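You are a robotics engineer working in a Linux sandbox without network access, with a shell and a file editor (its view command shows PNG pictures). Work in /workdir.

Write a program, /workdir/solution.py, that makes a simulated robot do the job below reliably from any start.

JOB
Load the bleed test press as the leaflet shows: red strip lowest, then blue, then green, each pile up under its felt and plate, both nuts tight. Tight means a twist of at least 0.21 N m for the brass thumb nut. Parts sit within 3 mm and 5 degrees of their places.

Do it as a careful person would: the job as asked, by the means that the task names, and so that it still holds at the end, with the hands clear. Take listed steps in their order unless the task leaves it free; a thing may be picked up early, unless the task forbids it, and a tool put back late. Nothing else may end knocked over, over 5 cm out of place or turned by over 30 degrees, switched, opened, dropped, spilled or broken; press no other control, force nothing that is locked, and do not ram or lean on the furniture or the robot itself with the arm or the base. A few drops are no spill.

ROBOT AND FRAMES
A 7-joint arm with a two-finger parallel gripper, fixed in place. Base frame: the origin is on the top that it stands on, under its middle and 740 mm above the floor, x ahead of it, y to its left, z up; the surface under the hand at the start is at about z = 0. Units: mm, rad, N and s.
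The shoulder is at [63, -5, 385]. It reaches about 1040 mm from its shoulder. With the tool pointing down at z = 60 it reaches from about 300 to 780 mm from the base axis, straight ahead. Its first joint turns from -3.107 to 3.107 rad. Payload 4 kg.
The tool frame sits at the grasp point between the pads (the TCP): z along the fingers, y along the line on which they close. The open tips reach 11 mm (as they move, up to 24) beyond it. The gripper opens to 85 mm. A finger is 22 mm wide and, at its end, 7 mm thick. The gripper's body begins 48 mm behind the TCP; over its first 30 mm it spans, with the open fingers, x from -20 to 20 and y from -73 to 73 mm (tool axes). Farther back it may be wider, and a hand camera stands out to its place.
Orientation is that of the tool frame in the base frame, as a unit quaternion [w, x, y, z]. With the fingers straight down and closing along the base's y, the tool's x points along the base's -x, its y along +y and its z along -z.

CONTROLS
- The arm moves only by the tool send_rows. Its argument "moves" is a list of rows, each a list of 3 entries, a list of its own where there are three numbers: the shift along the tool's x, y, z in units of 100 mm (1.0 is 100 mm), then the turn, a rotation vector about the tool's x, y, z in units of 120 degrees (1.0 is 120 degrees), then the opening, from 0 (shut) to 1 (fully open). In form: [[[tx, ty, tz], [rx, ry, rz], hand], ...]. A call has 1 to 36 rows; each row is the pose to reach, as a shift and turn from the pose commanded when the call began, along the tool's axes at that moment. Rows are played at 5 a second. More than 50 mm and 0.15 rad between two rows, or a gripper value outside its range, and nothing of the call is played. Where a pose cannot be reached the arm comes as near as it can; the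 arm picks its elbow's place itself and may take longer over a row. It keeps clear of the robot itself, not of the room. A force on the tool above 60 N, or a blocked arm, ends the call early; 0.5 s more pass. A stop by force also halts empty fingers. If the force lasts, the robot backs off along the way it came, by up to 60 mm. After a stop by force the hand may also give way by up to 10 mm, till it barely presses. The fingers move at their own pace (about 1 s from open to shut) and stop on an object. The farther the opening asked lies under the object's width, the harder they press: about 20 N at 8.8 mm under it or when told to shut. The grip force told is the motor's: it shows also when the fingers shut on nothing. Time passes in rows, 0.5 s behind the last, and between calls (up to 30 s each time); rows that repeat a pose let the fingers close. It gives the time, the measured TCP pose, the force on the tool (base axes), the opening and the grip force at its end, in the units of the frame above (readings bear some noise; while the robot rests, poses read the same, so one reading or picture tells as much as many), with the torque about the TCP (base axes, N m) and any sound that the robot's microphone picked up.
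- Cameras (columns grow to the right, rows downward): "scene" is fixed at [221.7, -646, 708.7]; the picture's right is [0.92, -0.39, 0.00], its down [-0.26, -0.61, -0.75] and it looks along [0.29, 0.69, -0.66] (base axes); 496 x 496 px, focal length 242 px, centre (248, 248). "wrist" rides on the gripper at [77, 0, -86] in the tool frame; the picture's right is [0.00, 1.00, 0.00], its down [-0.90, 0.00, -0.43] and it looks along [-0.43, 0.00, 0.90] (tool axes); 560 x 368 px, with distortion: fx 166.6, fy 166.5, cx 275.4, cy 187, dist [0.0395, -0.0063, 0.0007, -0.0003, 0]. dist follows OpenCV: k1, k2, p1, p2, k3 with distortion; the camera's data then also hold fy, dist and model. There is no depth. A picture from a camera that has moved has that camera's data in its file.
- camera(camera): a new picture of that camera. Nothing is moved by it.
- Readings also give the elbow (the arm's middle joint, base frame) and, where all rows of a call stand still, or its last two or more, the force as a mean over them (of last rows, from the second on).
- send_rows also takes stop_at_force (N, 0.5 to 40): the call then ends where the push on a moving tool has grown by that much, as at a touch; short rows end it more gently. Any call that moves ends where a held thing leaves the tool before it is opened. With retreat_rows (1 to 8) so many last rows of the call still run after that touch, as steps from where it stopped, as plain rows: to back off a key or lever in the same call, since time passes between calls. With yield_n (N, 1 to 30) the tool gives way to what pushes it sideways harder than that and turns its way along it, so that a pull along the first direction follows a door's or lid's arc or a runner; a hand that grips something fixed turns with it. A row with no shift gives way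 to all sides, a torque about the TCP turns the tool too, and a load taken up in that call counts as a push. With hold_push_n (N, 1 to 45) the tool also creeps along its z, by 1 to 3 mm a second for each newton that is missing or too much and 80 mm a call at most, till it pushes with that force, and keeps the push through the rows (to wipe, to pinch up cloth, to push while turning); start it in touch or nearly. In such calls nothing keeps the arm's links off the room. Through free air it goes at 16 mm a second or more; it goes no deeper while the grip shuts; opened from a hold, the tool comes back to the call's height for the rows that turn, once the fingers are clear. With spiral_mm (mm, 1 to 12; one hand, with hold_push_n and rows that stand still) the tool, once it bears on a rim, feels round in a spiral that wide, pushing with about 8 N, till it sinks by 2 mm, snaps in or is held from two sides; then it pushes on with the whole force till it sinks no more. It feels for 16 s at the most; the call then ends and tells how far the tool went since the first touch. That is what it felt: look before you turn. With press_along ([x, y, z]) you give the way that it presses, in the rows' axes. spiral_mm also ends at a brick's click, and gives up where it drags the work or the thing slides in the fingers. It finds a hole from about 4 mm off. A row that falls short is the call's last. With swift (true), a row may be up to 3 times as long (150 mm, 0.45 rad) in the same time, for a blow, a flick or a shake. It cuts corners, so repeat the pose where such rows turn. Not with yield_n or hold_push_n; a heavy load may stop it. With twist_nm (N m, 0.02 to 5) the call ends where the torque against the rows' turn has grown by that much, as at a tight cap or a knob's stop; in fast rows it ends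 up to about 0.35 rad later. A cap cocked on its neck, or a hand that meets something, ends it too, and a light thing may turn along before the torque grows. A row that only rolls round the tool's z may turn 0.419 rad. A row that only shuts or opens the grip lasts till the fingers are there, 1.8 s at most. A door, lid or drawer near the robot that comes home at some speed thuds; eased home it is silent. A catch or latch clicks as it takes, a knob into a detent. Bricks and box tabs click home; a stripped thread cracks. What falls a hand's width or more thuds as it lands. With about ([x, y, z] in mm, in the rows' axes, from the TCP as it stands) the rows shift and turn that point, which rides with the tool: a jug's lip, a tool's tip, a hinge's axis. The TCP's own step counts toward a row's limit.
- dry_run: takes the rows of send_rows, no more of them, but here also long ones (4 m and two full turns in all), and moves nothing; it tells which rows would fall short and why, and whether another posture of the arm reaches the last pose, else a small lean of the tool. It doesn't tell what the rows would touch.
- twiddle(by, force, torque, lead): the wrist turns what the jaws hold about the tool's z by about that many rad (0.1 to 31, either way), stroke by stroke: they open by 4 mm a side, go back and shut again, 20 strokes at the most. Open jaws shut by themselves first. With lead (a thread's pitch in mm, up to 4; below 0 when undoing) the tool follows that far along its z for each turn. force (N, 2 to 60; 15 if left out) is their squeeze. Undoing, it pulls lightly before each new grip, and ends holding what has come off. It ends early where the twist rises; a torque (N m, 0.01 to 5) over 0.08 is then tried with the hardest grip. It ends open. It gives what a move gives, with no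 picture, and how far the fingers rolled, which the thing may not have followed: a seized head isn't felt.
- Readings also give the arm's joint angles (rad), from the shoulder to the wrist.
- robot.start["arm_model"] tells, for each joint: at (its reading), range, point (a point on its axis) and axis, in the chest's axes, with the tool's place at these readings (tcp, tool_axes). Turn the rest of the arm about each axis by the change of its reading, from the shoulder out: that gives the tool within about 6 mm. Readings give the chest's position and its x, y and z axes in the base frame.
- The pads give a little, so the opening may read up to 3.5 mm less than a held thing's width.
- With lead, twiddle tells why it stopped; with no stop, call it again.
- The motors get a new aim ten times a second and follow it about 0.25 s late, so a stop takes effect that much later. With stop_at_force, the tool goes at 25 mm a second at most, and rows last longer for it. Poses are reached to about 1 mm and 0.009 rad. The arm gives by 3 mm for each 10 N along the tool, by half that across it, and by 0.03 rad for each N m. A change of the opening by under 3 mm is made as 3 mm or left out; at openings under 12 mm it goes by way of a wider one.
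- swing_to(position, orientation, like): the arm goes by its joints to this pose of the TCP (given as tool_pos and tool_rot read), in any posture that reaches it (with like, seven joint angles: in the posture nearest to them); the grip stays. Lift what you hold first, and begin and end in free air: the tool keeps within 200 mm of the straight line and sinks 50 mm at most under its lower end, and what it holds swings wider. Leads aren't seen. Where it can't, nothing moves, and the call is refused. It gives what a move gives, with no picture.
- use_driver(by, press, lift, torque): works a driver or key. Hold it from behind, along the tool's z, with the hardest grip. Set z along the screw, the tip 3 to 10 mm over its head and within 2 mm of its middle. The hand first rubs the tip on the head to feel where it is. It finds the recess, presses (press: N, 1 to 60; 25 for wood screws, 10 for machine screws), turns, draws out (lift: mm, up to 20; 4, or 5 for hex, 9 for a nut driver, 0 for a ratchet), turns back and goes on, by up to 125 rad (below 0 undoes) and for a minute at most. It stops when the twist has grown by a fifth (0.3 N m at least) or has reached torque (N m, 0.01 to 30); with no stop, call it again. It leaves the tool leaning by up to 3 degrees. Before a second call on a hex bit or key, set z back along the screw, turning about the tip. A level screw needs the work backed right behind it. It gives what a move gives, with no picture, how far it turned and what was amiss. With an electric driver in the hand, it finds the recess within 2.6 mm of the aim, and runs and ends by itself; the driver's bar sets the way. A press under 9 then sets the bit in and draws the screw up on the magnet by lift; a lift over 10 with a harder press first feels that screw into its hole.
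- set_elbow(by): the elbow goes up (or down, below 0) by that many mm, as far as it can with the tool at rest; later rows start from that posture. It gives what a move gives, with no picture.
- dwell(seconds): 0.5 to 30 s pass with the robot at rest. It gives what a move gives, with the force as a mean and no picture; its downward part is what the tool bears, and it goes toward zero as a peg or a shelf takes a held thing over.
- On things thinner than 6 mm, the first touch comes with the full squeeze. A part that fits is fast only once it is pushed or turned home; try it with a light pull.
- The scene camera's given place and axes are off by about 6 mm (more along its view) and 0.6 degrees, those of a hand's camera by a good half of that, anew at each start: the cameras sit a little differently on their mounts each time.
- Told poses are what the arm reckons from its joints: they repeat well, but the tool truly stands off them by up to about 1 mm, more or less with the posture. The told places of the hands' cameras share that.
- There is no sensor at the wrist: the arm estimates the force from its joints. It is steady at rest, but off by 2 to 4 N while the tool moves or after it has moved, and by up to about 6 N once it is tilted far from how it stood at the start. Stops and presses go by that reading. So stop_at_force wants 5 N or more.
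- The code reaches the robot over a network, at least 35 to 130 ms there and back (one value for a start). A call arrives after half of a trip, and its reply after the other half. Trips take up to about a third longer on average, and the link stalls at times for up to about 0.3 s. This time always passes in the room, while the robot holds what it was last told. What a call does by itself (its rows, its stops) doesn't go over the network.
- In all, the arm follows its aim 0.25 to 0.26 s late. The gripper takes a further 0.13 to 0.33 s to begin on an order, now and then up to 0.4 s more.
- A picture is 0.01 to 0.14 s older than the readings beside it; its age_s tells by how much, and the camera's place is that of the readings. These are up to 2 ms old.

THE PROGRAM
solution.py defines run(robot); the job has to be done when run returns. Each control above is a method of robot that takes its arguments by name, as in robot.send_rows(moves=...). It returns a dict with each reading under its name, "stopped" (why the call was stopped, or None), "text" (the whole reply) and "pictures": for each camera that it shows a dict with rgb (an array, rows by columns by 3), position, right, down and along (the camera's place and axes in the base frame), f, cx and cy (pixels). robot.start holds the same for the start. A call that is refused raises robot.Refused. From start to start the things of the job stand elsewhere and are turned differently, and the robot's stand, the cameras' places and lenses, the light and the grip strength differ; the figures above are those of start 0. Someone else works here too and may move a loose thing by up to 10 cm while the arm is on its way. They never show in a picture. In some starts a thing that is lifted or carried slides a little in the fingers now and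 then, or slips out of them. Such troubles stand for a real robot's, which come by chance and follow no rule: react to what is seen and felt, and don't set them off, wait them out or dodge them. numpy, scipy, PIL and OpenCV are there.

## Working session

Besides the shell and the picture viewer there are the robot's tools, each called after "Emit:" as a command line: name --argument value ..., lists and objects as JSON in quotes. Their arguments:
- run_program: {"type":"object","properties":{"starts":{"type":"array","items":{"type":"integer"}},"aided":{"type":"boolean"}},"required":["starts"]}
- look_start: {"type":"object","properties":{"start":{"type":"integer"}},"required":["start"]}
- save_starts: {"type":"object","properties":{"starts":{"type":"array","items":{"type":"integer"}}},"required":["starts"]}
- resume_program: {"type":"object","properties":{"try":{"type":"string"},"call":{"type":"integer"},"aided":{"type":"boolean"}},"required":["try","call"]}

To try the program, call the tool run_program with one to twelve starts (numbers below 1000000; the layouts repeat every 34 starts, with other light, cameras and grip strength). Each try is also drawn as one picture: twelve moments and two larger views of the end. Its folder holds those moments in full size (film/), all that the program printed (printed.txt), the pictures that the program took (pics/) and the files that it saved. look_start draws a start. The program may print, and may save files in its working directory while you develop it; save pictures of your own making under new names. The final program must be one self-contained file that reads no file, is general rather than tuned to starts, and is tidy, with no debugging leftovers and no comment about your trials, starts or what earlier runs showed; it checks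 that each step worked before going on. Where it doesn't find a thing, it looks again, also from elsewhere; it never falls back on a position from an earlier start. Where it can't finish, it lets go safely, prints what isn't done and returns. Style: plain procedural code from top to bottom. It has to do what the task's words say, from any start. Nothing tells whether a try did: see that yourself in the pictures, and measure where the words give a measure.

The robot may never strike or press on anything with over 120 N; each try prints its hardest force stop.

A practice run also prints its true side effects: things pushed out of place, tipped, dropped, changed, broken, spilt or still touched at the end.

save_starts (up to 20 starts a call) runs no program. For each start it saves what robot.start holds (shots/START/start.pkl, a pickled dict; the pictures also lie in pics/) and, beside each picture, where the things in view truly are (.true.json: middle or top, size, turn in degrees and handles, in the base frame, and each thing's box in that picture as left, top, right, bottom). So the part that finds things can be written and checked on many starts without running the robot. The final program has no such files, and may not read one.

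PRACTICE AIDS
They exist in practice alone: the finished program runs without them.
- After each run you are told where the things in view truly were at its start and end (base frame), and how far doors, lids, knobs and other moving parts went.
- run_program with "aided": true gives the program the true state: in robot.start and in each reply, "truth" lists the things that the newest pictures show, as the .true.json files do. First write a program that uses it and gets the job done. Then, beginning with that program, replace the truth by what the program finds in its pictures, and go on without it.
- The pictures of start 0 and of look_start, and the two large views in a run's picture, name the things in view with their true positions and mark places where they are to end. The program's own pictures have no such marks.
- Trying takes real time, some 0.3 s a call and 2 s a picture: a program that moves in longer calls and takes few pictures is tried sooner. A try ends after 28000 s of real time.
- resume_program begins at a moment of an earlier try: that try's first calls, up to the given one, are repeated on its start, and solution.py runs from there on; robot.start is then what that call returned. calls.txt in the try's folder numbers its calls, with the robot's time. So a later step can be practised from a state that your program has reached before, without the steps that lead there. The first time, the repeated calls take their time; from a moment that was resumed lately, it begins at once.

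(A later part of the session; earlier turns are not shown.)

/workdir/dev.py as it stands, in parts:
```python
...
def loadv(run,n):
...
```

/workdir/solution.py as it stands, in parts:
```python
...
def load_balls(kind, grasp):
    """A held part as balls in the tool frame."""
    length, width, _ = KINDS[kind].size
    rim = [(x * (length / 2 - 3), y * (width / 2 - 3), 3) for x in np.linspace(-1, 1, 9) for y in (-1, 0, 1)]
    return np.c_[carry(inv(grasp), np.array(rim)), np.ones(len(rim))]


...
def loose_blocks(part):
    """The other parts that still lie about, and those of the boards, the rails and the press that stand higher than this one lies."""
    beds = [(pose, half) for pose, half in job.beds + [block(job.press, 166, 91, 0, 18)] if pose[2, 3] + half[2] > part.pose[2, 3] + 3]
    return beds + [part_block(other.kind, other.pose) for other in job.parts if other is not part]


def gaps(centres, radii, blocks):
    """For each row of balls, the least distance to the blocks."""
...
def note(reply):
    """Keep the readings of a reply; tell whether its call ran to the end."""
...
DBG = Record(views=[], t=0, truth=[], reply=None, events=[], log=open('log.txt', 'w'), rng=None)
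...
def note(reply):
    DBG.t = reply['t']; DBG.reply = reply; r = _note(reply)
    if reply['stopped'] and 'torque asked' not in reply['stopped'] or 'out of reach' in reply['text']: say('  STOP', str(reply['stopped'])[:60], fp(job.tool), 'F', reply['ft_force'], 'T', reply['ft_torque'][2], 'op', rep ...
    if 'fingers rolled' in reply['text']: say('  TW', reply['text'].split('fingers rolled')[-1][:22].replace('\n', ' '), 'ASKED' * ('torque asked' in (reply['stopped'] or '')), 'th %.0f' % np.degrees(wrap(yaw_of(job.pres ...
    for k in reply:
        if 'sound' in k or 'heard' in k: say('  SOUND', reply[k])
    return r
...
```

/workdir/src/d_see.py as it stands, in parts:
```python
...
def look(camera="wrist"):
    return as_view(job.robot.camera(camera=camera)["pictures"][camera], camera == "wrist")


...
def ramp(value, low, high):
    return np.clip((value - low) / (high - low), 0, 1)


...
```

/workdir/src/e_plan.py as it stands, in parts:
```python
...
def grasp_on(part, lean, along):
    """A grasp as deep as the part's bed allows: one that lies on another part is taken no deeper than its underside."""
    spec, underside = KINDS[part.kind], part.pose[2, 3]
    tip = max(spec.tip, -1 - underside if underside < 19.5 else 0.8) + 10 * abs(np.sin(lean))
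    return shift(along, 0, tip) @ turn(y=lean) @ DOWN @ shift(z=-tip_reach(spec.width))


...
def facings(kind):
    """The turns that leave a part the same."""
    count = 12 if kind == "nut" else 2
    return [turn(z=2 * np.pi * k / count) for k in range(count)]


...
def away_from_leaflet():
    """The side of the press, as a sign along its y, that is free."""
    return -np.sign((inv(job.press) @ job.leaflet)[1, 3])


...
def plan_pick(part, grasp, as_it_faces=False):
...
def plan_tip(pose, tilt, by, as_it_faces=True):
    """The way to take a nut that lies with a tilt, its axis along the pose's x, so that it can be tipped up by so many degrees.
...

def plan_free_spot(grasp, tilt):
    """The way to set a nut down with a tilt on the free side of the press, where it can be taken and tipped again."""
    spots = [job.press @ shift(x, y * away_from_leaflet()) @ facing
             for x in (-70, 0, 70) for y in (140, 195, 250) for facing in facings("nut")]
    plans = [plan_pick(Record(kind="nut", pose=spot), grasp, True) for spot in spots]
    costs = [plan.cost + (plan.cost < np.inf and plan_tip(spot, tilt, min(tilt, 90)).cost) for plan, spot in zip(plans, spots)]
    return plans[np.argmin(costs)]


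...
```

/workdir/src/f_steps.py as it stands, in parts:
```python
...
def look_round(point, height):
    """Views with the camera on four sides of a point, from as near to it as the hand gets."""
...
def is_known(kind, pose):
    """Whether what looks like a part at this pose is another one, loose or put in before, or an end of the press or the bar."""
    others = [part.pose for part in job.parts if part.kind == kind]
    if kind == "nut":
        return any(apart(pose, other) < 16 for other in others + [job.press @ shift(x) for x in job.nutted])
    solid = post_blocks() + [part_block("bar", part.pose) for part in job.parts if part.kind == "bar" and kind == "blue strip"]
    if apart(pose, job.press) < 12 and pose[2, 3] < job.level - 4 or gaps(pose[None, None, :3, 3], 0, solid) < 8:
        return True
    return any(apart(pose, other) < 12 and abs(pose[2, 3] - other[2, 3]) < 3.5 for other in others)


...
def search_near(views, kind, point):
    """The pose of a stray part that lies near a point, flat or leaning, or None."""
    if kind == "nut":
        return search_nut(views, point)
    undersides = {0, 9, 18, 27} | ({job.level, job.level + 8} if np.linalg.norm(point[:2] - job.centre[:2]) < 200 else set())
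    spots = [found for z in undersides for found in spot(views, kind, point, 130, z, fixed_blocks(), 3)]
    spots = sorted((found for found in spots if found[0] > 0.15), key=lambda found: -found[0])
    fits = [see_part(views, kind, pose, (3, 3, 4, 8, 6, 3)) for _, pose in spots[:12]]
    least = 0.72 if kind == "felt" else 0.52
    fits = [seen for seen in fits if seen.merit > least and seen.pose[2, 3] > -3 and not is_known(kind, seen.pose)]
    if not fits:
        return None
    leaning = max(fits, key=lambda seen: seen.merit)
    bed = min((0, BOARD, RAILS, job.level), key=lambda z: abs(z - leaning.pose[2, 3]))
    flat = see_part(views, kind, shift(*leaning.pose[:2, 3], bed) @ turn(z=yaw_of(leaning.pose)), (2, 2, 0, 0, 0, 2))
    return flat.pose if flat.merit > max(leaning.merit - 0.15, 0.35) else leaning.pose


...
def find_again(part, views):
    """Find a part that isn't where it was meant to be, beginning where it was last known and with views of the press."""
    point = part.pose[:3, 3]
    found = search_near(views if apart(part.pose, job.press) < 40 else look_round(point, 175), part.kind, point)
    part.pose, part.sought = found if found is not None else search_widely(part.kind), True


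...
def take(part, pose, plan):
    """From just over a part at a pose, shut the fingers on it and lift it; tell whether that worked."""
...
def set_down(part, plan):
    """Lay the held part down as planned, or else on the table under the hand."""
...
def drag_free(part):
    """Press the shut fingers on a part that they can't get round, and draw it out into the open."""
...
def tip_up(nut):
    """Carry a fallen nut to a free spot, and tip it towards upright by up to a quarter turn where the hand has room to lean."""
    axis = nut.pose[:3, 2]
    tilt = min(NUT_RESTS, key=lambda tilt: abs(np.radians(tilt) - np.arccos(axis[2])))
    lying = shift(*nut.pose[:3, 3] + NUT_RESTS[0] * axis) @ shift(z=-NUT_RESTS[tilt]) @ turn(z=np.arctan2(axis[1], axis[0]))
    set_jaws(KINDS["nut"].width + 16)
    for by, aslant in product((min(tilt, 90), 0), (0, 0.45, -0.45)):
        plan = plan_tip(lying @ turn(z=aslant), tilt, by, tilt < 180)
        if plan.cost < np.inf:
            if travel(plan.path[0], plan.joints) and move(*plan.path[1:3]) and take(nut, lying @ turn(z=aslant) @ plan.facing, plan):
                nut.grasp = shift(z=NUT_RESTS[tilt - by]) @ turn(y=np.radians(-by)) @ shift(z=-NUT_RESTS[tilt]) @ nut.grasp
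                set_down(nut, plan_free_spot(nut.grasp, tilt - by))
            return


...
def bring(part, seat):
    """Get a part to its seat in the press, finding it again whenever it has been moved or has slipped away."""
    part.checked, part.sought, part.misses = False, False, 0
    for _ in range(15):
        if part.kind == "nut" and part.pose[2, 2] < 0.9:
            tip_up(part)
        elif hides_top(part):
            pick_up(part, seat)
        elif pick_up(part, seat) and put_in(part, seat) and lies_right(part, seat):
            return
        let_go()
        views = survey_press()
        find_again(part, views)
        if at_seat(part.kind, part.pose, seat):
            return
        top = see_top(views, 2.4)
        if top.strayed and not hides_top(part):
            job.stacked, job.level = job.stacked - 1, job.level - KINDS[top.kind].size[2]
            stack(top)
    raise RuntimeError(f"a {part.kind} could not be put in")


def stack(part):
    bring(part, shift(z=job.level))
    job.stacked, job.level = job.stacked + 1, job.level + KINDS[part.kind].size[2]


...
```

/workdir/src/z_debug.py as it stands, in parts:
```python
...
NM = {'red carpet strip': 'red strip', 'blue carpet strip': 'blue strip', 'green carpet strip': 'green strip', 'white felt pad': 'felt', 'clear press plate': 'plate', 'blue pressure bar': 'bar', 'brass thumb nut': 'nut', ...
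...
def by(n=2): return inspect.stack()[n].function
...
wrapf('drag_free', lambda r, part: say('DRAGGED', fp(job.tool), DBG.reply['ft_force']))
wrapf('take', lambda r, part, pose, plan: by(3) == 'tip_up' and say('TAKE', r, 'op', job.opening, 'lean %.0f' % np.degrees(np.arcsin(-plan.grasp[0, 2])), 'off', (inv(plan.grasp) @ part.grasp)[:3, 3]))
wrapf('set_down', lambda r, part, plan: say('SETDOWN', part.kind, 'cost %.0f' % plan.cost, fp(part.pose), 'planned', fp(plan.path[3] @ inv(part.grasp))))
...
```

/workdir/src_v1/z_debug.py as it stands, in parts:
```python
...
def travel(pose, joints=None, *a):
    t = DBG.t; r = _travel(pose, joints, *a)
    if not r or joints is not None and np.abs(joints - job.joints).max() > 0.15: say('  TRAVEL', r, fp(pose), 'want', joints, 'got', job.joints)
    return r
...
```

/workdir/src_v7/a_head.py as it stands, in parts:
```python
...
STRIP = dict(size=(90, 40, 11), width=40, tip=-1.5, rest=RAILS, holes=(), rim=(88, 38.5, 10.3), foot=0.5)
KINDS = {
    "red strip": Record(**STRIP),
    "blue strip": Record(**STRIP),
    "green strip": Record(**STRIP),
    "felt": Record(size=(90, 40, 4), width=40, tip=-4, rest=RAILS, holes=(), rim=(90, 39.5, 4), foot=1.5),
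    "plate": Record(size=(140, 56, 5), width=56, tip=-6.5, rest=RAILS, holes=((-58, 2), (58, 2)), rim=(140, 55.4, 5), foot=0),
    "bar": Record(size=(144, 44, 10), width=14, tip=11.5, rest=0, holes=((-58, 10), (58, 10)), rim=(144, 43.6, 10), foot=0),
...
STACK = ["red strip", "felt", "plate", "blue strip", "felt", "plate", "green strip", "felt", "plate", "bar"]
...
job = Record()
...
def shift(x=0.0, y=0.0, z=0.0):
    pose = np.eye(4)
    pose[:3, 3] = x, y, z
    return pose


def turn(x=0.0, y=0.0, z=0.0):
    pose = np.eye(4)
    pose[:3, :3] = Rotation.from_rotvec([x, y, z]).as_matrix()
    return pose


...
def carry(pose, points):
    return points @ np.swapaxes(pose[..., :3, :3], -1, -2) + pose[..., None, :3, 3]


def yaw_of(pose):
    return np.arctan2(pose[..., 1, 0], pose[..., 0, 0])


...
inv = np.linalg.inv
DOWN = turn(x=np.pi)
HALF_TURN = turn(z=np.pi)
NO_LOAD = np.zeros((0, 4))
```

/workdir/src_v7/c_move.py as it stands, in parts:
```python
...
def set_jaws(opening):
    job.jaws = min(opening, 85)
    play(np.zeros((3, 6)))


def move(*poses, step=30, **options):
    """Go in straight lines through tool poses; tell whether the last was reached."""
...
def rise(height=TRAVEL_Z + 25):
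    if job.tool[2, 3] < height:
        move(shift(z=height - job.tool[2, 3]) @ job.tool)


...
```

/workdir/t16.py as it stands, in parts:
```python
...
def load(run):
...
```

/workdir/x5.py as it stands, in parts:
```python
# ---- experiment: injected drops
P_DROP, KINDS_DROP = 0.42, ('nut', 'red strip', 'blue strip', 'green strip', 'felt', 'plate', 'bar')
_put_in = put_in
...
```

```bash
cd /workdir && cat mkres.py; echo ------; cat x4.py; echo ------; cat t43.py; echo -----; cat dev.py | head -60; for s in 47 55 39 57; do echo == $s; grep -A3 "DROP.*strip" runs/031_start$s/log.txt | tail -4 | cut -c1-160; done
```

```text
# mkres.py RUN START VIEW codefile : builds solution.py that resumes with the job state of that view; prints the call number
import sys,pickle,base64,glob,zlib
run,start,n=map(int,sys.argv[1:4]); d=f'/workdir/runs/{run:03d}_start{start}'
r=pickle.load(open(d+f'/v{n:03d}.pkl','rb'))
calls=[l.split() for l in open(d+'/calls.txt')]
cams=[int(c[0]) for c in calls if c[3]=='camera']
k=cams[n]-1
while calls[k-1][3]=='camera': k-=1
src=''.join(open(f).read() for f in sorted(glob.glob('/workdir/src/[a-z]_*.py')))
src+='\nimport base64\nSTATE=pickle.loads(base64.b64decode(%r))\n'%base64.b64encode(pickle.dumps(r['job'])).decode()
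src+='''
def run(robot):
    vars(job).update(STATE); job.robot = robot; note(robot.start); DBG.rng = np.random.default_rng(0)
    try: experiment()
    except Exception: print(traceback.format_exc()[-900:])
    print('t=%d' % DBG.t, *DBG.events)
'''+open(sys.argv[4]).read()
open('/workdir/solution.py','w').write(src)
print('try',f'{run:03d}_start{start}','call',k,r['by'],r['t'])
------
def experiment():
    job.homes = {}
    part = Record(kind='felt', pose=job.press @ shift(0, 60 * away_from_leaflet()), misses=0)
    for k in range(3):
        find_again(part, look_round(part.pose[:3, 3], 175))
        if k == 2: break
        if pick_up(part, shift(z=job.level)): break
        rise(175); set_jaws(85)
------
# replay search_near + planning on the stray benchmark cases
from dev import *
import multiprocessing as mp, dev
cases=[c for c in pickle.load(open('strays.pkl','rb')) if c.run[0]==28 and c.far<130 and c.t['centre'][2]<30 and (c.t['centre'][2]<15 or c.t['tilt']%180)]
seen=set();C=[]
for c in cases:
    k=(c.run,tuple(c.t['centre']))
    if k not in seen: seen.add(k);C.append(c)
def work(c):
    first=[n for n in range(9,20) if pickle.load(open(rundir(c.run)+f'/v{n:03d}.pkl','rb'))['job']['parts']][0]
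    loadv(c.run,first); P=job.parts+[]
    red=[t for t in loadv(c.run,0).truth if NM.get(t['name'])=='red strip']
    if red: P=P+[Record(kind='red strip',pose=PT(red[0]))]
    beds=[b for p in P if KINDS[p.kind].rest for b in bed_blocks(p)]
    vs=[loadv(c.run,n) for n in c.ns]; job.beds=beds
    p=search_near(vs,c.kind,c.point)
    h='%s %d %s %s t%d: '%(c.run,c.ns[0],c.kind,c.t['centre'],c.t['tilt'])
    if p is None: return h+'none'
    cen=(p@shift(z=KINDS[c.kind].size[2]/2))[:3,3]; part=Record(kind=c.kind,pose=p); spec=KINDS[c.kind]
    plan=plan_move(part,shift(z=job.level)); lf=p[2,3]+spec.size[2]-1.8-abs(p[2,1])*(spec.width/2+15)
    h+='err %.1f z%.0f roll %.0f rel %s y%.0f cost %.0f lf %.1f'%(np.linalg.norm(cen-c.t['centre']),p[2,3],np.degrees(np.arcsin(p[2,1])),np.round((inv(job.press)@p)[:2,3]*[1,away_from_leaflet()]),np.degrees(wrap(yaw_of(inv(job.press)@p),np.pi)),plan.cost,lf)
    d=plan_drag(part); h+=' drag %.0f %s'%(d.cost,np.round((job.press[:3,:3].T@d.way[:3,3])[:2]*[1,away_from_leaflet()]))
    return h
if __name__=='__main__':
    for l in mp.Pool(2).imap(work,C): print(l,flush=True)
-----
import sys,time,os,glob,pickle
os.environ['OMP_NUM_THREADS']='1'
exec(''.join(open(f).read() for f in sorted(glob.glob('/workdir/src/[a-y]_*.py'))))
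from kin0 import truth
np.set_printoptions(precision=2,suppress=True,linewidth=200)
NM={'red carpet strip':'red strip','blue carpet strip':'blue strip','green carpet strip':'green strip','white felt pad':'felt','clear press plate':'plate','blue pressure bar':'bar','brass thumb nut':'nut','bleed test press':'press'}
PT=lambda t:shift(*t['centre'][:2],t['foot_top_z'][0])@turn(z=np.radians(t['yaw']))
def rundir(run): return glob.glob(f'/workdir/runs/{run:03d}_*' if isinstance(run,int) else f'/workdir/runs/{run[0]:03d}_start{run[1]}')[0]
def loadv(run,n):
    r=pickle.load(open(rundir(run)+f'/v{n:03d}.pkl','rb'))
    if r['pic']['rgb'].ndim<3: r['pic']['rgb']=cv2.imdecode(r['pic']['rgb'],-1)
    for k,v in r['job'].items(): setattr(job,k,v)
    job.tool=r['tool']
    if r['opening'] is not None: job.opening=r['opening']
    if np.linalg.norm(job.eye[:3,3])<40: job.eye=EYES.get(rundir(run),shift(76.8,0,-85.8)@turn(y=np.radians(-25.48))@turn(z=np.pi/2))
    v=as_view(r['pic'],r['opening'] is not None); v.raw=r['pic']['rgb'][...,:3]; v.truth=r['truth']; v.by=r['by']; v.t=r['t']; v.n=n
    return v
def crop(v,kind,pose,S=6,marks=True,pad=14,extra=None):
    L,W,H=KINDS[kind].size
    box=np.array([(x*L/2,y*W/2,z) for x in(-1,1) for y in (-1,1) for z in (0,H)])
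    px=project(v,carry(pose,box)); lo=np.maximum(px.min(0)-pad,0).astype(int); hi=np.minimum(px.max(0)+pad,v.raw.shape[1::-1]).astype(int)
    im=cv2.resize(np.ascontiguousarray(v.raw[lo[1]:hi[1],lo[0]:hi[0]]),None,fx=S,fy=S,interpolation=cv2.INTER_CUBIC)
    if marks:
        pts=edges_in(v,kind,pose,()).points if extra is None else extra
        for p in project(v,carry(pose,pts)):
            cv2.circle(im,tuple(((p-lo+0.5)*S).astype(int)),1,(255,255,0),-1)
    cv2.putText(im,str(v.n),(2,12),0,0.45,(255,255,255),1)
    return im
def sheet(ims,out,cols=2):
    h=max(i.shape[0] for i in ims);w=max(i.shape[1] for i in ims)
    rows=-(-len(ims)//cols);M=np.zeros((rows*h,cols*w,3),np.uint8)
    for k,i in enumerate(ims): M[k//cols*h:k//cols*h+i.shape[0],k%cols*w:k%cols*w+i.shape[1]]=i
    cv2.imwrite(out,M[...,::-1])
def tpose(v,kind,near=None):
    T=[t for t in v.truth if NM.get(t['name'])==kind]
    if near is not None: T.sort(key=lambda t:np.linalg.norm(np.array(t['centre'])-near[:3]))
    t=T[0]; return shift(*t['centre'][:2],t['centre'][2]-KINDS[kind].size[2]/2-{'bar':8,'press':46}.get(kind,0))@turn(z=np.radians(t['yaw']))
EYES=pickle.load(open('/workdir/eyes.pkl','rb')) if os.path.exists('/workdir/eyes.pkl') else {}
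== 47
 758.6 DROP green strip cross u 0.60 (510.2 224.0 133.0 y45.2 t0.3)
 784.0   fit survey_press press v 84 (544.0 190.8 0.0 y45.3 t0.0) s0.93 m0.93 err[-0.9 0.5 z0.0 y0.3] tilt 0
 784.0 SURVEY (544.0 190.8 0.0 y45.3 t0.0) err[-0.9 0.5 z0.0 y0.3] tilt 0
 826.5   TRAVEL False (677.5 368.2 300.0 y30.8 t180.0) want None got [ 0.7  0.5 -0.   1.6  0.   1.1 -0. ]
== 55
 436.4 DROP green strip cross u 0.66 (379.6 109.1 132.2 y0.2 t0.4)
 461.4   fit survey_press press v 48 (380.0 149.7 0.0 y-0.1 t0.0) s0.97 m0.97 err[0.0 -0.3 z0.0 y-0.1] tilt 0
 461.4 SURVEY (380.0 149.7 0.0 y-0.1 t0.0) err[0.0 -0.3 z0.0 y-0.1] tilt 0
 511.3   spot green strip 0.00(387,16) 0.00(351,20) 0.00(421,-11) 0.00(77,92) 0.00(107,122) 0.00(29,82)
== 39
 210.2 DROP blue strip cross u 0.78 (464.1 144.6 132.1 y44.9 t0.3)
 233.9   fit survey_press press v 27 (445.7 162.6 0.0 y45.0 t0.0) s0.98 m0.98 err[0.3 -0.8 z0.0 y-0.0] tilt 0
 233.9 SURVEY (445.7 162.6 0.0 y45.0 t0.0) err[0.3 -0.8 z0.0 y-0.0] tilt 0
 266.9   spot blue strip 0.58(710,65) 0.30(642,111) 0.03(750,83) 0.03(662,141) 0.00(502,405) 0.00(286,27)
== 57
 639.4 DROP green strip cross u 0.74 (429.8 169.0 132.1 y0.1 t0.3)
 664.1   fit survey_press press v 70 (430.0 199.7 0.0 y-0.1 t0.0) s0.97 m0.97 err[0.0 -0.3 z0.0 y-0.1] tilt 0
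 664.1 SURVEY (430.0 199.7 0.0 y-0.1 t0.0) err[0.0 -0.3 z0.0 y-0.1] tilt 0
 697.9   spot green strip 0.00(-10,204) 0.00(857,8) 0.00(43,164) 0.00(71,204) 0.00(3,166) 0.00(831,-19)
```

```bash
cd /workdir && cp -r src src_v8 && python3 - <<'EOF'
def sub(path, old, new):
    s=open(path).read(); assert s.count(old)==1,(path,old,s.count(old)); open(path,'w').write(s.replace(old,new))
sub('src/a_head.py','''    "green strip": Record(**STRIP),
''','''    "green strip": Record(**STRIP),
    "backing": Record(**STRIP),  # a strip that has fallen on its pile
''')
sub('src/a_head.py','''HALF_TURN = turn(z=np.pi)
''','''HALF_TURN = turn(z=np.pi)
PILE_DOWN = shift(z=STRIP["size"][2]) @ DOWN
''')
sub('src/d_see.py','''    if kind == "nut":
        return ramp(np.minimum(red, green) - blue, 0.04, 0.11)
''','''    if kind == "backing":
        return ramp(red - blue, 0.06, 0.11) * ramp(red - green, 0.12, 0.09) * ramp(green - blue, 0.16, 0.12)
    if kind == "nut":
        return ramp(np.minimum(red, green) - blue, 0.04, 0.11)
''')
sub('src/f_steps.py','''    if not fits:
        return None
    leaning''','''    if not fits:
        backing = search_near(views, "backing", point) if kind.endswith("strip") else None
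        return None if backing is None else backing @ PILE_DOWN
    leaning''')
sub('src/e_plan.py','''def plan_free_spot(grasp, tilt):
    """The way to set a nut down with a tilt on the free side of the press, where it can be taken and tipped again."""
    spots = [job.press @ shift(x, y * away_from_leaflet()) @ facing
             for x in (-70, 0, 70) for y in (140, 195, 250) for facing in facings("nut")]
    plans = [plan_pick(Record(kind="nut", pose=spot), grasp, True) for spot in spots]
    costs = [plan.cost + (plan.cost < np.inf and plan_tip(spot, tilt, min(tilt, 90)).cost) for plan, spot in zip(plans, spots)]
    return plans[np.argmin(costs)]
''','''def plan_free_spot(part, tilt=0):
    """The way to set a held part down on the free side of the press; a nut with a tilt has to be tipped again from there."""
    spots = [job.press @ shift(x, y * away_from_leaflet()) @ turn(z=yaw)
             for x in (-70, 0, 70) for y in (140, 195, 250) for yaw in np.radians(range(0, 360, 30))]
    plans = [plan_pick(Record(kind=part.kind, pose=spot), part.grasp, True) for spot in spots]
    costs = [plan.cost + (plan.cost < np.inf and plan_tip(spot, tilt, min(tilt, 90)).cost) for plan, spot in zip(plans, spots)]
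    return plans[np.argmin(costs)]
''')
sub('src/f_steps.py','''                set_down(nut, plan_free_spot(nut.grasp, tilt - by))
            return
''','''                set_down(nut, plan_free_spot(nut, tilt - by))
            return


def turn_over(strip):
    """Take a strip that lies on its pile by one end, and stand it on the other so far over that it falls on its backing."""
    backing = Record(kind="backing", pose=strip.pose @ PILE_DOWN, misses=0)
    set_jaws(KINDS["backing"].width + 16)
    plan = min((plan_pick(backing, grasp_on(backing, np.radians(lean), 28)) for lean in (38, 30, 22)), key=lambda plan: plan.cost)
    near = plan.cost < np.inf and travel(plan.path[0], plan.joints) and move(*plan.path[1:3])
    if near and take(backing, backing.pose @ plan.facing, plan):
        backing.grasp = shift(z=46.3) @ turn(y=np.radians(-105)) @ backing.grasp
        set_down(backing, plan_free_spot(backing))
    elif backing.misses or not near:
        rise()
        drag_free(backing)
    strip.pose = backing.pose
''')
sub('src/f_steps.py','''            tip_up(part)
        elif''','''            tip_up(part)
        elif part.pose[2, 2] < 0:
            turn_over(part)
        elif''')
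sub('src/z_debug.py',"by(3) == 'tip_up'","by(3) in ('tip_up', 'turn_over')")
EOF
cat > t48.py <<'EOF'
from dev import *
import multiprocessing as mp
C=[((31,47),'green strip',(510.2,224.0),range(81,85)),((31,55),'green strip',(379.6,109.1),range(45,49)),((31,39),'blue strip',(464.1,144.6),range(24,28)),((31,57),'green strip',(429.8,169.0),range(67,71))]
def work(c):
    run,kind,pt,ns=c
    vs=[loadv(run,n) for n in ns]
    if np.hypot(*(job.press[:2,3]-pt))>=40: vs=[loadv(run,n+4) for n in ns]
    t0=time.time(); p=search_near(vs,kind,np.r_[pt,0]); t=[t for t in vs[-1].truth+vs[0].truth if NM.get(t['name'])==kind][:1]
    h='%s %s %.0fs true %s'%(run,[v.n for v in vs],time.time()-t0,[(x['centre'],x['yaw'],x['tilt']) for x in t])
    if p is None: return h+' none'
    b=Record(kind='backing',pose=p@PILE_DOWN); h+=' found %s y%.1f tilt %.0f'%((p@shift(z=5.5))[:3,3],np.degrees(yaw_of(p)),np.degrees(np.arccos(p[2,2])))
    for lean in (38,30,22):
        pl=plan_pick(b,grasp_on(b,np.radians(lean),28)); b.grasp=shift(z=46.3)@turn(y=np.radians(-105))@pl.grasp
        t0=time.time(); fs=plan_free_spot(b); h+='\n   lean %d cost %.0f free %.0f %s %.0fs'%(lean,pl.cost,fs.cost,(fs.path[3]@inv(b.grasp))[:2,3],time.time()-t0)
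    return h
if __name__=='__main__':
    for l in mp.Pool(2).imap(work,C): print(l,flush=True)
EOF
python3 t48.py
```

```text
(31, 47) [85, 86, 87, 88] 5s true [([483.0, 257.0, 6.0], -132.0, 180)] found [481.89 257.98   5.5 ] y47.9 tilt 180
   lean 38 cost inf free 1 [493.77 339.  ] 7s
   lean 30 cost 9 free 1 [493.77 339.  ] 6s
   lean 22 cost 7 free 3 [415.61 416.4 ] 5s
(31, 55) [49, 50, 51, 52] 4s true [([381.0, 83.0, 6.0], -4.0, 180)] found [381.12  83.61   8.66] y176.8 tilt 178
   lean 38 cost inf free 8 [449.74 -45.45] 4s
   lean 30 cost inf free 8 [449.82   9.55] 4s
   lean 22 cost inf free 8 [ 449.65 -100.45] 4s
(31, 39) [24, 25, 26, 27] 5s true [([496.0, 115.0, 6.0], 45.0, 180)] found [496.03 114.79   8.2 ] y45.1 tilt 173
   lean 38 cost inf free 1 [622.41 -14.08] 9s
   lean 30 cost inf free 1 [622.41 -14.08] 8s
   lean 22 cost inf free 1 [622.41 -14.08] 7s
(31, 57) [67, 68, 69, 70] 5s true [([432.0, 126.0, 6.0], 0.0, 180)] found [431.46 125.55   8.7 ] y-0.3 tilt 172
   lean 38 cost inf free 7 [499.39 -50.45] 6s
   lean 30 cost inf free 7 [499.68  59.55] 5s
   lean 22 cost inf free 8 [429.68  59.73] 5s
```

```bash
cd /workdir && python3 - <<'EOF'
def sub(path, old, new):
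    s=open(path).read(); assert s.count(old)==1,(path,old,s.count(old)); open(path,'w').write(s.replace(old,new))
sub('src/a_head.py','''Record(**STRIP),  # a strip''','''Record(**{**STRIP, "rim": STRIP["size"]}),  # a strip''')
EOF
sed -i 's/for lean in (38,30,22):/for lean in ():/' t48.py; python3 t48.py
cat > x6.py <<'EOF'
def experiment():
    kind = STACK[job.stacked]
    part = Record(kind=kind, pose=job.press @ shift(0, 45 * away_from_leaflet()))
    find_again(part, look_round(part.pose[:3, 3], 175))
    stack(part)
    look()
EOF
python3 mkres.py 31 47 85 x6.py;python3 mkres.py 31 55 49 x6.py
```

```text
(31, 47) [85, 86, 87, 88] 5s true [([483.0, 257.0, 6.0], -132.0, 180)] found [481.77 257.48   5.5 ] y47.8 tilt 180
(31, 55) [49, 50, 51, 52] 6s true [([381.0, 83.0, 6.0], -4.0, 180)] found [381.2   83.51   5.5 ] y-3.1 tilt 180
(31, 39) [24, 25, 26, 27] 5s true [([496.0, 115.0, 6.0], 45.0, 180)] found [496.03 115.16   5.5 ] y45.0 tilt 180
(31, 57) [67, 68, 69, 70] 5s true [([432.0, 126.0, 6.0], 0.0, 180)] found [431.78 125.81   5.5 ] y-0.4 tilt 180
try 031_start47 call 381 ['look_round', 'find_again', 'g', 'bring', 'stack', 'run'] 785.1
try 031_start55 call 262 ['look_round', 'find_again', 'g', 'bring', 'stack', 'run'] 462.7
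```

```bash
cd /workdir && cat > mkres2.py <<'EOF'
# mkres2.py codefile RUN:START:VIEW ... : like mkres.py, for several states (picked by the time at the resume)
import sys,pickle,base64,glob
states={}
for a in sys.argv[2:]:
    run,start,n=map(int,a.split(':')); d=f'/workdir/runs/{run:03d}_start{start}'
    r=pickle.load(open(d+f'/v{n:03d}.pkl','rb'))
    calls=[l.split() for l in open(d+'/calls.txt')]
    cams=[int(c[0]) for c in calls if c[3]=='camera']
    k=cams[n]-1
    while calls[k-1][3]=='camera': k-=1
    states[r['t']]=r['job']; print('try',f'{run:03d}_start{start}','call',k,r['by'],r['t'])
src=''.join(open(f).read() for f in sorted(glob.glob('/workdir/src/[a-z]_*.py')))
src+='\nimport base64\nSTATES=pickle.loads(base64.b64decode(%r))\n'%base64.b64encode(pickle.dumps(states)).decode()
src+='''
def run(robot):
    vars(job).update(STATES[min(STATES, key=lambda t: abs(t - robot.start['t']))]); job.robot = robot; note(robot.start); DBG.rng = np.random.default_rng(0)
    try: experiment()
    except Exception: print(traceback.format_exc()[-900:])
    print('t=%d' % DBG.t, *DBG.events)
'''+open(sys.argv[1]).read()
open('/workdir/solution.py','w').write(src)
EOF
python3 mkres2.py x6.py 31:47:85 31:55:49 31:39:24 31:57:67
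```

```text
try 031_start47 call 381 ['look_round', 'find_again', 'g', 'bring', 'stack', 'run'] 785.1
try 031_start55 call 262 ['look_round', 'find_again', 'g', 'bring', 'stack', 'run'] 462.7
try 031_start39 call 121 ['look_round', 'survey_press', 'g', 'bring', 'stack', 'run'] 218.6
try 031_start57 call 314 ['look_round', 'survey_press', 'g', 'bring', 'stack', 'run'] 648.6
```

Emit:
resume_program --try "031_start47" --call 381 --aided true

```text
start 47: the program ran to its end; ended at 958 s after 84 calls; force stops 0; side effects: none; picture: runs/034_start47/film.png
truly, at the start (base frame, mm): red carpet strip middle [351.0, 124.0, 23.0], turned -142.0 degrees; white felt pad middle [205.0, 110.0, 19.0], turned -142.0 degrees; clear press plate middle [584.0, 444.0, 20.0], turned -119.0 degrees; blue carpet strip middle [399.0, 63.0, 23.0], turned -142.0 degrees; white felt pad middle [253.0, 48.0, 19.0], turned -142.0 degrees; clear press plate middle [663.0, 400.0, 20.0], turned -119.0 degrees; green carpet strip middle [303.0, 186.0, 23.0], turned -142.0 degrees; white felt pad middle [301.0, -14.0, 19.0], turned -142.0 degrees; clear press plate middle [742.0, 356.0, 20.0], turned -119.0 degrees; blue pressure bar middle [584.0, 51.0, 13.0], turned -123.0 degrees; brass thumb nut middle [409.0, 321.0, 8.0], turned 148.0 degrees; brass thumb nut middle [418.0, 233.0, 8.0], turned -109.0 degrees; leaflet middle [780.0, 19.0, 133.0], turned -134.0 degrees; bleed test press middle [545.0, 191.0, 55.0], turned -135.0 degrees; specimen board middle [302.0, 86.0, 9.0], turned -142.0 degrees
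truly, at the end (base frame, mm): white felt pad middle [205.0, 110.0, 19.0], turned -142.0 degrees; clear press plate middle [545.0, 191.0, 35.0], turned -135.0 degrees; blue carpet strip middle [545.0, 191.0, 43.0], turned -135.0 degrees; white felt pad middle [544.0, 191.0, 51.0], turned -135.0 degrees; clear press plate middle [544.0, 191.0, 55.0], turned -135.0 degrees; green carpet strip middle [544.0, 191.0, 63.0], turned 45.0 degrees; clear press plate middle [742.0, 356.0, 20.0], turned -119.0 degrees; blue pressure bar middle [584.0, 51.0, 13.0], turned -123.0 degrees; brass thumb nut middle [409.0, 321.0, 8.0], turned 148.0 degrees; brass thumb nut middle [417.0, 233.0, 8.0], turned -109.0 degrees; bleed test press middle [545.0, 191.0, 55.0], turned -135.0 degrees; plate board middle [663.0, 400.0, 9.0], turned -119.0 degrees; leaflet middle [780.0, 19.0, 133.0], turned -134.0 degrees; specimen board middle [302.0, 86.0, 9.0], turned -142.0 degrees
t=957 green strip@818 green strip@915
```

Emit:
resume_program --try "031_start39" --call 121 --aided true

```text
start 39: the program ran to its end; ended at 467 s after 107 calls; force stops 0; side effects: none; picture: runs/035_start39/film.png
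truly, at the start (base frame, mm): red carpet strip middle [550.0, 311.0, 23.0], turned 50.0 degrees; white felt pad middle [689.0, 356.0, 19.0], turned 50.0 degrees; clear press plate middle [323.0, -19.0, 20.0], turned 43.0 degrees; blue carpet strip middle [490.0, 361.0, 23.0], turned 50.0 degrees; white felt pad middle [629.0, 406.0, 19.0], turned 50.0 degrees; clear press plate middle [261.0, 46.0, 20.0], turned 43.0 degrees; green carpet strip middle [610.0, 261.0, 23.0], turned 50.0 degrees; white felt pad middle [569.0, 456.0, 19.0], turned 50.0 degrees; clear press plate middle [200.0, 112.0, 20.0], turned 43.0 degrees; blue pressure bar middle [690.0, 80.0, 13.0], turned -34.0 degrees; brass thumb nut middle [415.0, -51.0, 8.0], turned 148.0 degrees; brass thumb nut middle [501.0, 9.0, 8.0], turned -18.0 degrees; bleed test press middle [445.0, 163.0, 55.0], turned 45.0 degrees; specimen board middle [590.0, 359.0, 9.0], turned 50.0 degrees; leaflet middle [263.0, 432.0, 133.0], turned 45.0 degrees; plate board middle [261.0, 46.0, 9.0], turned 43.0 degrees
truly, at the end (base frame, mm): red carpet strip middle [445.0, 162.0, 23.0], turned 45.0 degrees; white felt pad middle [689.0, 356.0, 19.0], turned 50.0 degrees; clear press plate middle [446.0, 162.0, 35.0], turned 45.0 degrees; blue carpet strip middle [446.0, 163.0, 43.0], turned -135.0 degrees; clear press plate middle [261.0, 46.0, 20.0], turned 43.0 degrees; green carpet strip middle [610.0, 261.0, 23.0], turned 50.0 degrees; clear press plate middle [200.0, 112.0, 20.0], turned 43.0 degrees; blue pressure bar middle [690.0, 80.0, 13.0], turned -34.0 degrees; brass thumb nut middle [415.0, -51.0, 8.0], turned 148.0 degrees; brass thumb nut middle [501.0, 9.0, 8.0], turned -18.0 degrees; bleed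 test press middle [445.0, 163.0, 55.0], turned 45.0 degrees; plate board middle [261.0, 46.0, 9.0], turned 43.0 degrees; specimen board middle [590.0, 359.0, 9.0], turned 50.0 degrees; leaflet middle [263.0, 432.0, 133.0], turned 45.0 degrees
t=466 blue strip@250 blue strip@320 blue strip@420
```

```bash
cd /workdir; for d in runs/034_start47 runs/035_start39; do grep -v " fit " $d/log.txt | cut -c1-190; echo; done
```

```text
 818.1 FOUND green strip (481.9 257.4 11.0 y48.0 t180.0) err[-0.4 -1.1 z-0.5 y-0.0] tilt 180
 846.9 TAKE True op 40.5 lean 22 off [-0.5  0.   0. ]
 872.9 SETDOWN backing cost 3 (415.2 416.2 0.8 y75.5 t0.2) planned (415.6 416.4 -0.0 y75.3 t0.0)
 898.1 SURVEY (543.9 191.1 0.0 y45.4 t0.0) err[-0.7 0.8 z0.0 y0.4] tilt 0
 915.9 FOUND green strip (405.2 373.4 7.6 y74.9 t12.3) err[-0.2 -0.1 z-1.0 y-0.1] tilt 11
 920.0 PLAN green strip cost 0 lean -0 along 0 side 0 (405.2 373.4 7.6 y74.9 t12.3)
 926.3 PLAN green strip cost 0 lean -0 along 0 side 0 (404.6 373.9 7.5 y75.0 t12.3)
 940.3 PICK green strip True op 40.8 grip 21.8 tip -1.1
 942.0   hold (459.9 275.3 133.4 y45.3 t0.5) err[0.0 0.3 z-0.1 y0.3] tilt 5 tip -2.2 op 40.8
 957.8 PUT green strip True

 250.8 FOUND blue strip (495.5 115.2 11.0 y45.0 t180.0) err[-0.2 -0.5 z-0.5 y-0.0] tilt 180
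 257.2 DRAGPLAN backing cost 0 [ 39.  -22.5] (495.5 115.2 46.1 y30.0 t180.0)
 273.7   STOP stopped in row 10: the force on the tool changed by as much  (495.9 115.2 34.9 y29.8 t0.1) F [0.5, 0.1, 0.0] T 0.05 op 0.0  ['drag_free', 'g']
 277.9 DRAGGED (533.5 94.0 34.8 y30.0 t0.2) [-3.3, 1.7, 8.0]
 304.1 SURVEY (445.4 162.8 0.0 y45.0 t0.0) 
 320.8 FOUND blue strip (527.8 96.9 11.0 y44.8 t180.0) 
 348.7 TAKE True op 40.0 lean 22 off [ 0.1  0.  -0.3]
 378.1 SETDOWN backing cost 1 (622.5 -13.6 1.0 y15.0 t0.4) planned (622.3 -13.9 0.0 y15.0 t0.0)
 403.4 SURVEY (445.7 162.6 0.0 y45.0 t0.0) err[0.2 -0.8 z0.0 y0.0] tilt 0
 420.9 FOUND blue strip (577.9 -25.7 0.0 y15.2 t0.0) err[-0.0 0.3 z-0.5 y0.2] tilt 0
 428.6 PLAN blue strip cost 0 lean -0 along 0 side 0 (577.9 -25.7 0.0 y15.2 t0.0)
 434.9 PLAN blue strip cost 0 lean -0 along 0 side 0 (578.6 -25.7 0.0 y15.1 t0.0)
 447.2 PICK blue strip True op 40.0 grip 25.1 tip -0.9
 448.9   hold (528.8 79.1 130.7 y44.7 t0.2) err[-0.1 0.3 z0.2 y-0.3] tilt 0 tip 0.3 op 40.0
 466.3 PUT blue strip True
```

Emit:
resume_program --try "031_start55" --call 262 --aided true

```text
start 55: the program ran to its end; ended at 853 s after 154 calls; force stops 0; side effects: none; picture: runs/036_start55/film.png
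truly, at the start (base frame, mm): red carpet strip middle [592.0, 131.0, 23.0], turned -6.0 degrees; white felt pad middle [706.0, 40.0, 19.0], turned -6.0 degrees; clear press plate middle [194.0, 88.0, 20.0], turned -7.0 degrees; blue carpet strip middle [601.0, 209.0, 23.0], turned -6.0 degrees; white felt pad middle [715.0, 117.0, 19.0], turned -6.0 degrees; clear press plate middle [205.0, 177.0, 20.0], turned -7.0 degrees; green carpet strip middle [583.0, 54.0, 23.0], turned -6.0 degrees; white felt pad middle [724.0, 195.0, 19.0], turned -6.0 degrees; clear press plate middle [216.0, 267.0, 20.0], turned -7.0 degrees; blue pressure bar middle [435.0, 253.0, 13.0], turned -19.0 degrees; brass thumb nut middle [388.0, 21.0, 8.0], turned 118.0 degrees; brass thumb nut middle [335.0, -25.0, 8.0], turned -177.0 degrees; strip holder middle [578.0, -410.0, 33.0], turned -90.0 degrees; strip holder middle [636.0, -410.0, 33.0], turned -90.0 degrees; specimen board middle [654.0, 124.0, 9.0], turned -6.0 degrees
truly, at the end (base frame, mm): red carpet strip middle [380.0, 150.0, 23.0], turned 0.0 degrees; white felt pad middle [379.0, 150.0, 31.0], turned 0.0 degrees; clear press plate middle [184.0, 88.0, 20.0], turned -9.0 degrees; blue carpet strip middle [379.0, 151.0, 43.0], turned 0.0 degrees; white felt pad middle [379.0, 150.0, 51.0], turned -1.0 degrees; clear press plate middle [381.0, 151.0, 55.0], turned 180.0 degrees; green carpet strip middle [380.0, 150.0, 63.0], turned 0.0 degrees; white felt pad middle [724.0, 195.0, 19.0], turned -6.0 degrees; clear press plate middle [380.0, 150.0, 35.0], turned 0.0 degrees; blue pressure bar middle [435.0, 253.0, 13.0], turned -19.0 degrees; brass thumb nut middle [388.0, 21.0, 8.0], turned 119.0 degrees; brass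 thumb nut middle [335.0, -25.0, 8.0], turned -177.0 degrees; bleed test press middle [380.0, 150.0, 55.0], turned 0.0 degrees; plate board middle [203.0, 177.0, 9.0], turned -8.0 degrees; leaflet middle [277.0, 436.0, 133.0], turned 0.0 degrees; specimen board middle [654.0, 124.0, 9.0], turned -6.0 degrees
t=853 green strip@495 green strip@570 green strip@642 green strip@714 green strip@806
```

Emit:
resume_program --try "031_start57" --call 314 --aided true

```text
start 57: the program ran to its end; ended at 915 s after 117 calls; force stops 0; side effects: none; picture: runs/037_start57/film.png
truly, at the start (base frame, mm): red carpet strip middle [593.0, 212.0, 23.0], turned -2.0 degrees; white felt pad middle [715.0, 130.0, 19.0], turned -2.0 degrees; clear press plate middle [221.0, 40.0, 20.0], turned 10.0 degrees; blue carpet strip middle [596.0, 290.0, 23.0], turned -2.0 degrees; white felt pad middle [717.0, 208.0, 19.0], turned -2.0 degrees; clear press plate middle [206.0, 128.0, 20.0], turned 10.0 degrees; green carpet strip middle [591.0, 134.0, 23.0], turned -2.0 degrees; white felt pad middle [720.0, 286.0, 19.0], turned -2.0 degrees; clear press plate middle [190.0, 217.0, 20.0], turned 10.0 degrees; blue pressure bar middle [295.0, 299.0, 13.0], turned -4.0 degrees; brass thumb nut middle [420.0, -7.0, 8.0], turned 127.0 degrees; brass thumb nut middle [500.0, 1.0, 8.0], turned 107.0 degrees; leaflet middle [413.0, 485.0, 133.0], turned -4.0 degrees; plate board middle [206.0, 128.0, 9.0], turned 10.0 degrees
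truly, at the end (base frame, mm): clear press plate middle [221.0, 40.0, 20.0], turned 10.0 degrees; blue carpet strip middle [430.0, 199.0, 43.0], turned 0.0 degrees; white felt pad middle [430.0, 199.0, 51.0], turned 0.0 degrees; clear press plate middle [430.0, 199.0, 55.0], turned 0.0 degrees; green carpet strip middle [430.0, 200.0, 63.0], turned 0.0 degrees; white felt pad middle [720.0, 286.0, 19.0], turned -2.0 degrees; clear press plate middle [430.0, 200.0, 35.0], turned 0.0 degrees; blue pressure bar middle [295.0, 299.0, 13.0], turned -4.0 degrees; brass thumb nut middle [420.0, -7.0, 8.0], turned 127.0 degrees; brass thumb nut middle [500.0, 1.0, 8.0], turned 107.0 degrees; bleed test press middle [430.0, 200.0, 55.0], turned 0.0 degrees; specimen board middle [655.0, 210.0, 9.0], turned -2.0 degrees; plate board middle [206.0, 128.0, 9.0], turned 10.0 degrees; leaflet middle [413.0, 485.0, 133.0], turned -4.0 degrees
t=914 green strip@682 green strip@757 green strip@851
```

```bash
cd /workdir; for d in runs/036_start55 runs/037_start57; do grep -v " fit " $d/log.txt | cut -c1-190; echo; done; python3 - <<'EOF'
from dev import *
last=None
for n in range(len(glob.glob('runs/036_start55/v*.pkl'))):
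    r=pickle.load(open(f'runs/036_start55/v{n:03d}.pkl','rb'))
    x=[(t['name'][:9],t['centre'],t['yaw']) for t in r['truth'] if t['name']=='plate board' or 'plate' in t['name'] and t['centre'][0]<250]
    if x!=last: print(n,int(r['t']),x)
    last=x
EOF
```

```text
 495.1 FOUND green strip (381.2 83.4 11.0 y176.7 t180.0) err[-0.2 0.4 z-0.5 y0.7] tilt 180
 502.4 DRAGPLAN backing cost 6 [-65.  -37.5] (381.2 83.4 46.1 y-60.0 t180.0)
 523.5   STOP stopped in row 10: the force on the tool changed by as much  (381.8 83.3 34.8 y-60.3 t0.3) F [-0.3, 0.8, 1.8] T 0.07 op 0.0  ['drag_free', 'g']
 530.2 DRAGGED (318.0 45.9 34.5 y-60.3 t0.3) [3.2, 2.4, 7.0]
 553.8 SURVEY (379.9 149.8 0.0 y-0.1 t0.0) err[-0.1 -0.2 z0.0 y-0.1] tilt 0
 570.9 FOUND green strip (337.2 56.0 11.0 y176.4 t180.0) err[-0.2 -0.0 z-0.5 y-0.6] tilt 180
 578.7 DRAGPLAN backing cost 0 [43.5 11.6] (337.2 56.0 46.1 y0.0 t180.0)
 595.4   STOP stopped in row 10: the force on the tool changed by as much  (337.3 55.8 34.8 y-0.0 t0.5) F [-1.0, 0.6, 1.8] T 0.01 op 0.0  ['drag_free', 'g']
 599.7 DRAGGED (380.1 67.3 34.7 y-0.0 t0.5) [-5.3, -1.0, 7.7]
 626.2 SURVEY (380.1 150.1 0.0 y-0.1 t0.0) 
 642.9 FOUND green strip (362.3 62.9 11.0 y176.4 t180.0) 
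 650.3 DRAGPLAN backing cost 3 [-43.5 -11.6] (362.3 62.9 46.1 y0.0 t180.0)
 667.0   STOP stopped in row 10: the force on the tool changed by as much  (362.6 63.3 34.7 y0.0 t0.0) F [-0.9, 0.7, 2.9] T -0.08 op 0.0  ['drag_free', 'g']
 671.1 DRAGGED (322.1 51.6 34.8 y0.0 t0.5) [5.6, 1.5, 5.6]
 697.4 SURVEY (380.0 149.9 0.0 y-0.0 t0.0) err[0.0 -0.1 z0.0 y-0.0] tilt 0
 714.4 FOUND green strip (301.2 68.3 11.0 y173.6 t180.0) err[-0.1 0.4 z-0.5 y-0.4] tilt 180
 733.9   STOP stopped in row 13: the force on the tool changed by as much  (336.0 63.4 22.4 y-6.3 t22.0) F [-0.1, -1.0, 3.0] T -0.08 op 56.3  ['feel_to', 'take']
 742.0 TAKE True op 40.7 lean 22 off [-0.1  0.   0.7]
 767.2 SETDOWN backing cost 8 (450.1 -99.9 1.6 y-120.1 t0.2) planned (449.8 -100.2 0.0 y-120.0 t0.0)
 788.7 SURVEY (380.0 150.1 0.0 y-0.0 t0.0) err[-0.0 0.1 z0.0 y-0.0] tilt 0
 806.6 FOUND green strip (472.7 -60.9 0.0 y59.3 t0.0) err[0.5 -0.6 z-0.5 y0.3] tilt 0
 811.2 PLAN green strip cost 2 lean -0 along 0 side 0 (472.7 -60.9 0.0 y59.3 t0.0)
 821.8 PLAN green strip cost 2 lean -0 along 0 side 0 (472.6 -61.0 0.0 y59.4 t0.0)
 834.0 PICK green strip True op 40.0 grip 28.4 tip -1.0
 838.4   hold (379.3 32.1 131.0 y-0.1 t0.6) err[0.3 0.1 z0.5 y-0.1] tilt 0 tip -0.2 op 40.0
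 853.1 PUT green strip True

 682.1 FOUND green strip (431.8 126.2 11.0 y-0.5 t180.0) err[-0.2 -0.2 z-0.5 y-0.5] tilt 180
 690.2 DRAGPLAN backing cost 0 [-22.5 -39. ] (431.8 126.2 46.1 y30.0 t180.0)
 708.4   STOP stopped in row 10: the force on the tool changed by as much  (432.2 126.4 34.6 y30.0 t0.3) F [-0.9, 0.9, 1.0] T 0.14 op 0.0  ['drag_free', 'g']
 712.6 DRAGGED (411.3 89.1 34.4 y30.1 t0.2) [1.3, 3.4, 8.7]
 739.6 SURVEY (430.1 199.9 0.0 y-0.1 t0.0) 
 757.0 FOUND green strip (414.6 93.1 11.0 y179.3 t180.0) 
 786.9 TAKE True op 39.9 lean 30 off [ 0.6  0.  -0.2]
 798.4   TRAVEL True (516.2 31.2 210.8 y119.9 t105.0) want [-0.4  1.3 -0.1  1.  -0.6  1.9  2.5] got [-0.7  1.5 -0.9  0.9 -0.1  1.8  2.1]
 810.7 SETDOWN backing cost 7 (500.3 60.6 1.2 y120.0 t0.3) planned (499.8 59.8 0.0 y119.9 t0.0)
 833.5 SURVEY (430.0 199.9 0.0 y-0.2 t0.0) err[0.0 -0.1 z0.0 y-0.2] tilt 0
 851.5 FOUND green strip (521.7 23.5 8.2 y116.0 t28.5) err[-0.4 0.1 z0.1 y-0.0] tilt 25
 858.2 PLAN green strip cost 8 lean -0 along 0 side 0 (521.7 23.5 8.2 y116.0 t28.5)
 869.5 PLAN green strip cost 9 lean -0 along 0 side 0 (522.1 25.6 7.5 y116.3 t28.5)
 877.2   STOP stopped in row 11: the force on the tool changed by as much  (534.1 30.1 32.9 y-63.5 t28.2) F [-0.2, 1.9, 1.8] T 0.14 op 56.1  ['feel_to', 'take']
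 880.2   STOP stopped in row 7: the force on the tool changed by as much a (533.1 30.2 31.8 y-63.3 t28.3) F [-0.6, 0.6, 2.5] T 0.09 op 56.1  ['feel_to', 'take']
 893.0 PICK green strip True op 39.9 grip 33.1 tip -2.1
 897.5   hold (430.5 82.1 126.3 y-0.2 t0.5) err[-0.5 0.2 z-1.2 y-0.2] tilt 3 tip 3.4 op 39.9
 914.9 PUT green strip True

0 463 [('clear pre', [194.0, 88.0, 20.0], -7.0), ('plate boa', [205.0, 177.0, 9.0], -7.0)]
16 611 []
24 682 [('clear pre', [193.0, 88.0, 20.0], -7.0), ('plate boa', [204.0, 178.0, 9.0], -7.0)]
32 773 [('clear pre', [184.0, 88.0, 20.0], -9.0), ('plate boa', [203.0, 177.0, 9.0], -8.0)]
36 791 [('clear pre', [184.0, 88.0, 20.0], -9.0)]
38 801 [('clear pre', [184.0, 88.0, 20.0], -9.0), ('plate boa', [203.0, 177.0, 9.0], -8.0)]
39 806 [('clear pre', [184.0, 88.0, 20.0], -9.0)]
40 821 [('clear pre', [184.0, 88.0, 20.0], -9.0), ('plate boa', [203.0, 177.0, 9.0], -8.0)]
```

```bash
cd /workdir && python3 - <<'EOF'
def sub(path, old, new):
    s=open(path).read(); assert s.count(old)==1,(path,old,s.count(old)); open(path,'w').write(s.replace(old,new))
sub('src/e_plan.py','''    return plans[np.argmin(costs)]
''','''    room = gaps(carry(np.array(spots), load_balls(part.kind, np.eye(4))[:, :3]), 0, loose_blocks(Record(pose=job.press)))
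    return plans[np.argmin(costs + 25 * (room < 8))]
''')
sub('src/f_steps.py','''        backing.grasp = shift(z=46.3) @ turn(y=np.radians(-105)) @ backing.grasp
''','''        backing.grasp = TOPPLING @ backing.grasp
''')
sub('src/a_head.py','''PILE_DOWN = shift(z=STRIP["size"][2]) @ DOWN
''','''PILE_DOWN = shift(z=STRIP["size"][2]) @ DOWN
TOPPLING = shift(44, 0, 46.3) @ turn(y=np.radians(-105))  # a backing about to topple, seen from where the strip will lie
''')
EOF
sed -i 's/for lean in ():/for lean in (22,):/; s/shift(z=46.3)@turn(y=np.radians(-105))/TOPPLING/' t48.py; python3 t48.py; ./build.sh && cat x5.py >> solution.py; sed -i 's/^P_DROP, KINDS_DROP = 0.42/P_DROP, KINDS_DROP = 0.3/' solution.py; grep -n "^P_DROP" solution.py
```

```text
(31, 47) [85, 86, 87, 88] 5s true [([483.0, 257.0, 6.0], -132.0, 180)] found [481.77 257.48   5.5 ] y47.8 tilt 180
   lean 22 cost 7 free 0 [493.77 339.  ] 7s
(31, 55) [49, 50, 51, 52] 6s true [([381.0, 83.0, 6.0], -4.0, 180)] found [381.2   83.51   5.5 ] y-3.1 tilt 180
   lean 22 cost inf free 8 [449.82   9.55] 5s
(31, 39) [24, 25, 26, 27] 6s true [([496.0, 115.0, 6.0], 45.0, 180)] found [496.03 115.16   5.5 ] y45.0 tilt 180
   lean 22 cost inf free 1 [622.41 -14.08] 9s
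(31, 57) [67, 68, 69, 70] 6s true [([432.0, 126.0, 6.0], 0.0, 180)] found [431.78 125.81   5.5 ] y-0.4 tilt 180
   lean 22 cost inf free 11 [359.68  59.92] 7s
1471 solution.py
1474:P_DROP, KINDS_DROP = 0.3, ('nut', 'red strip', 'blue strip', 'green strip', 'felt', 'plate', 'bar')
```

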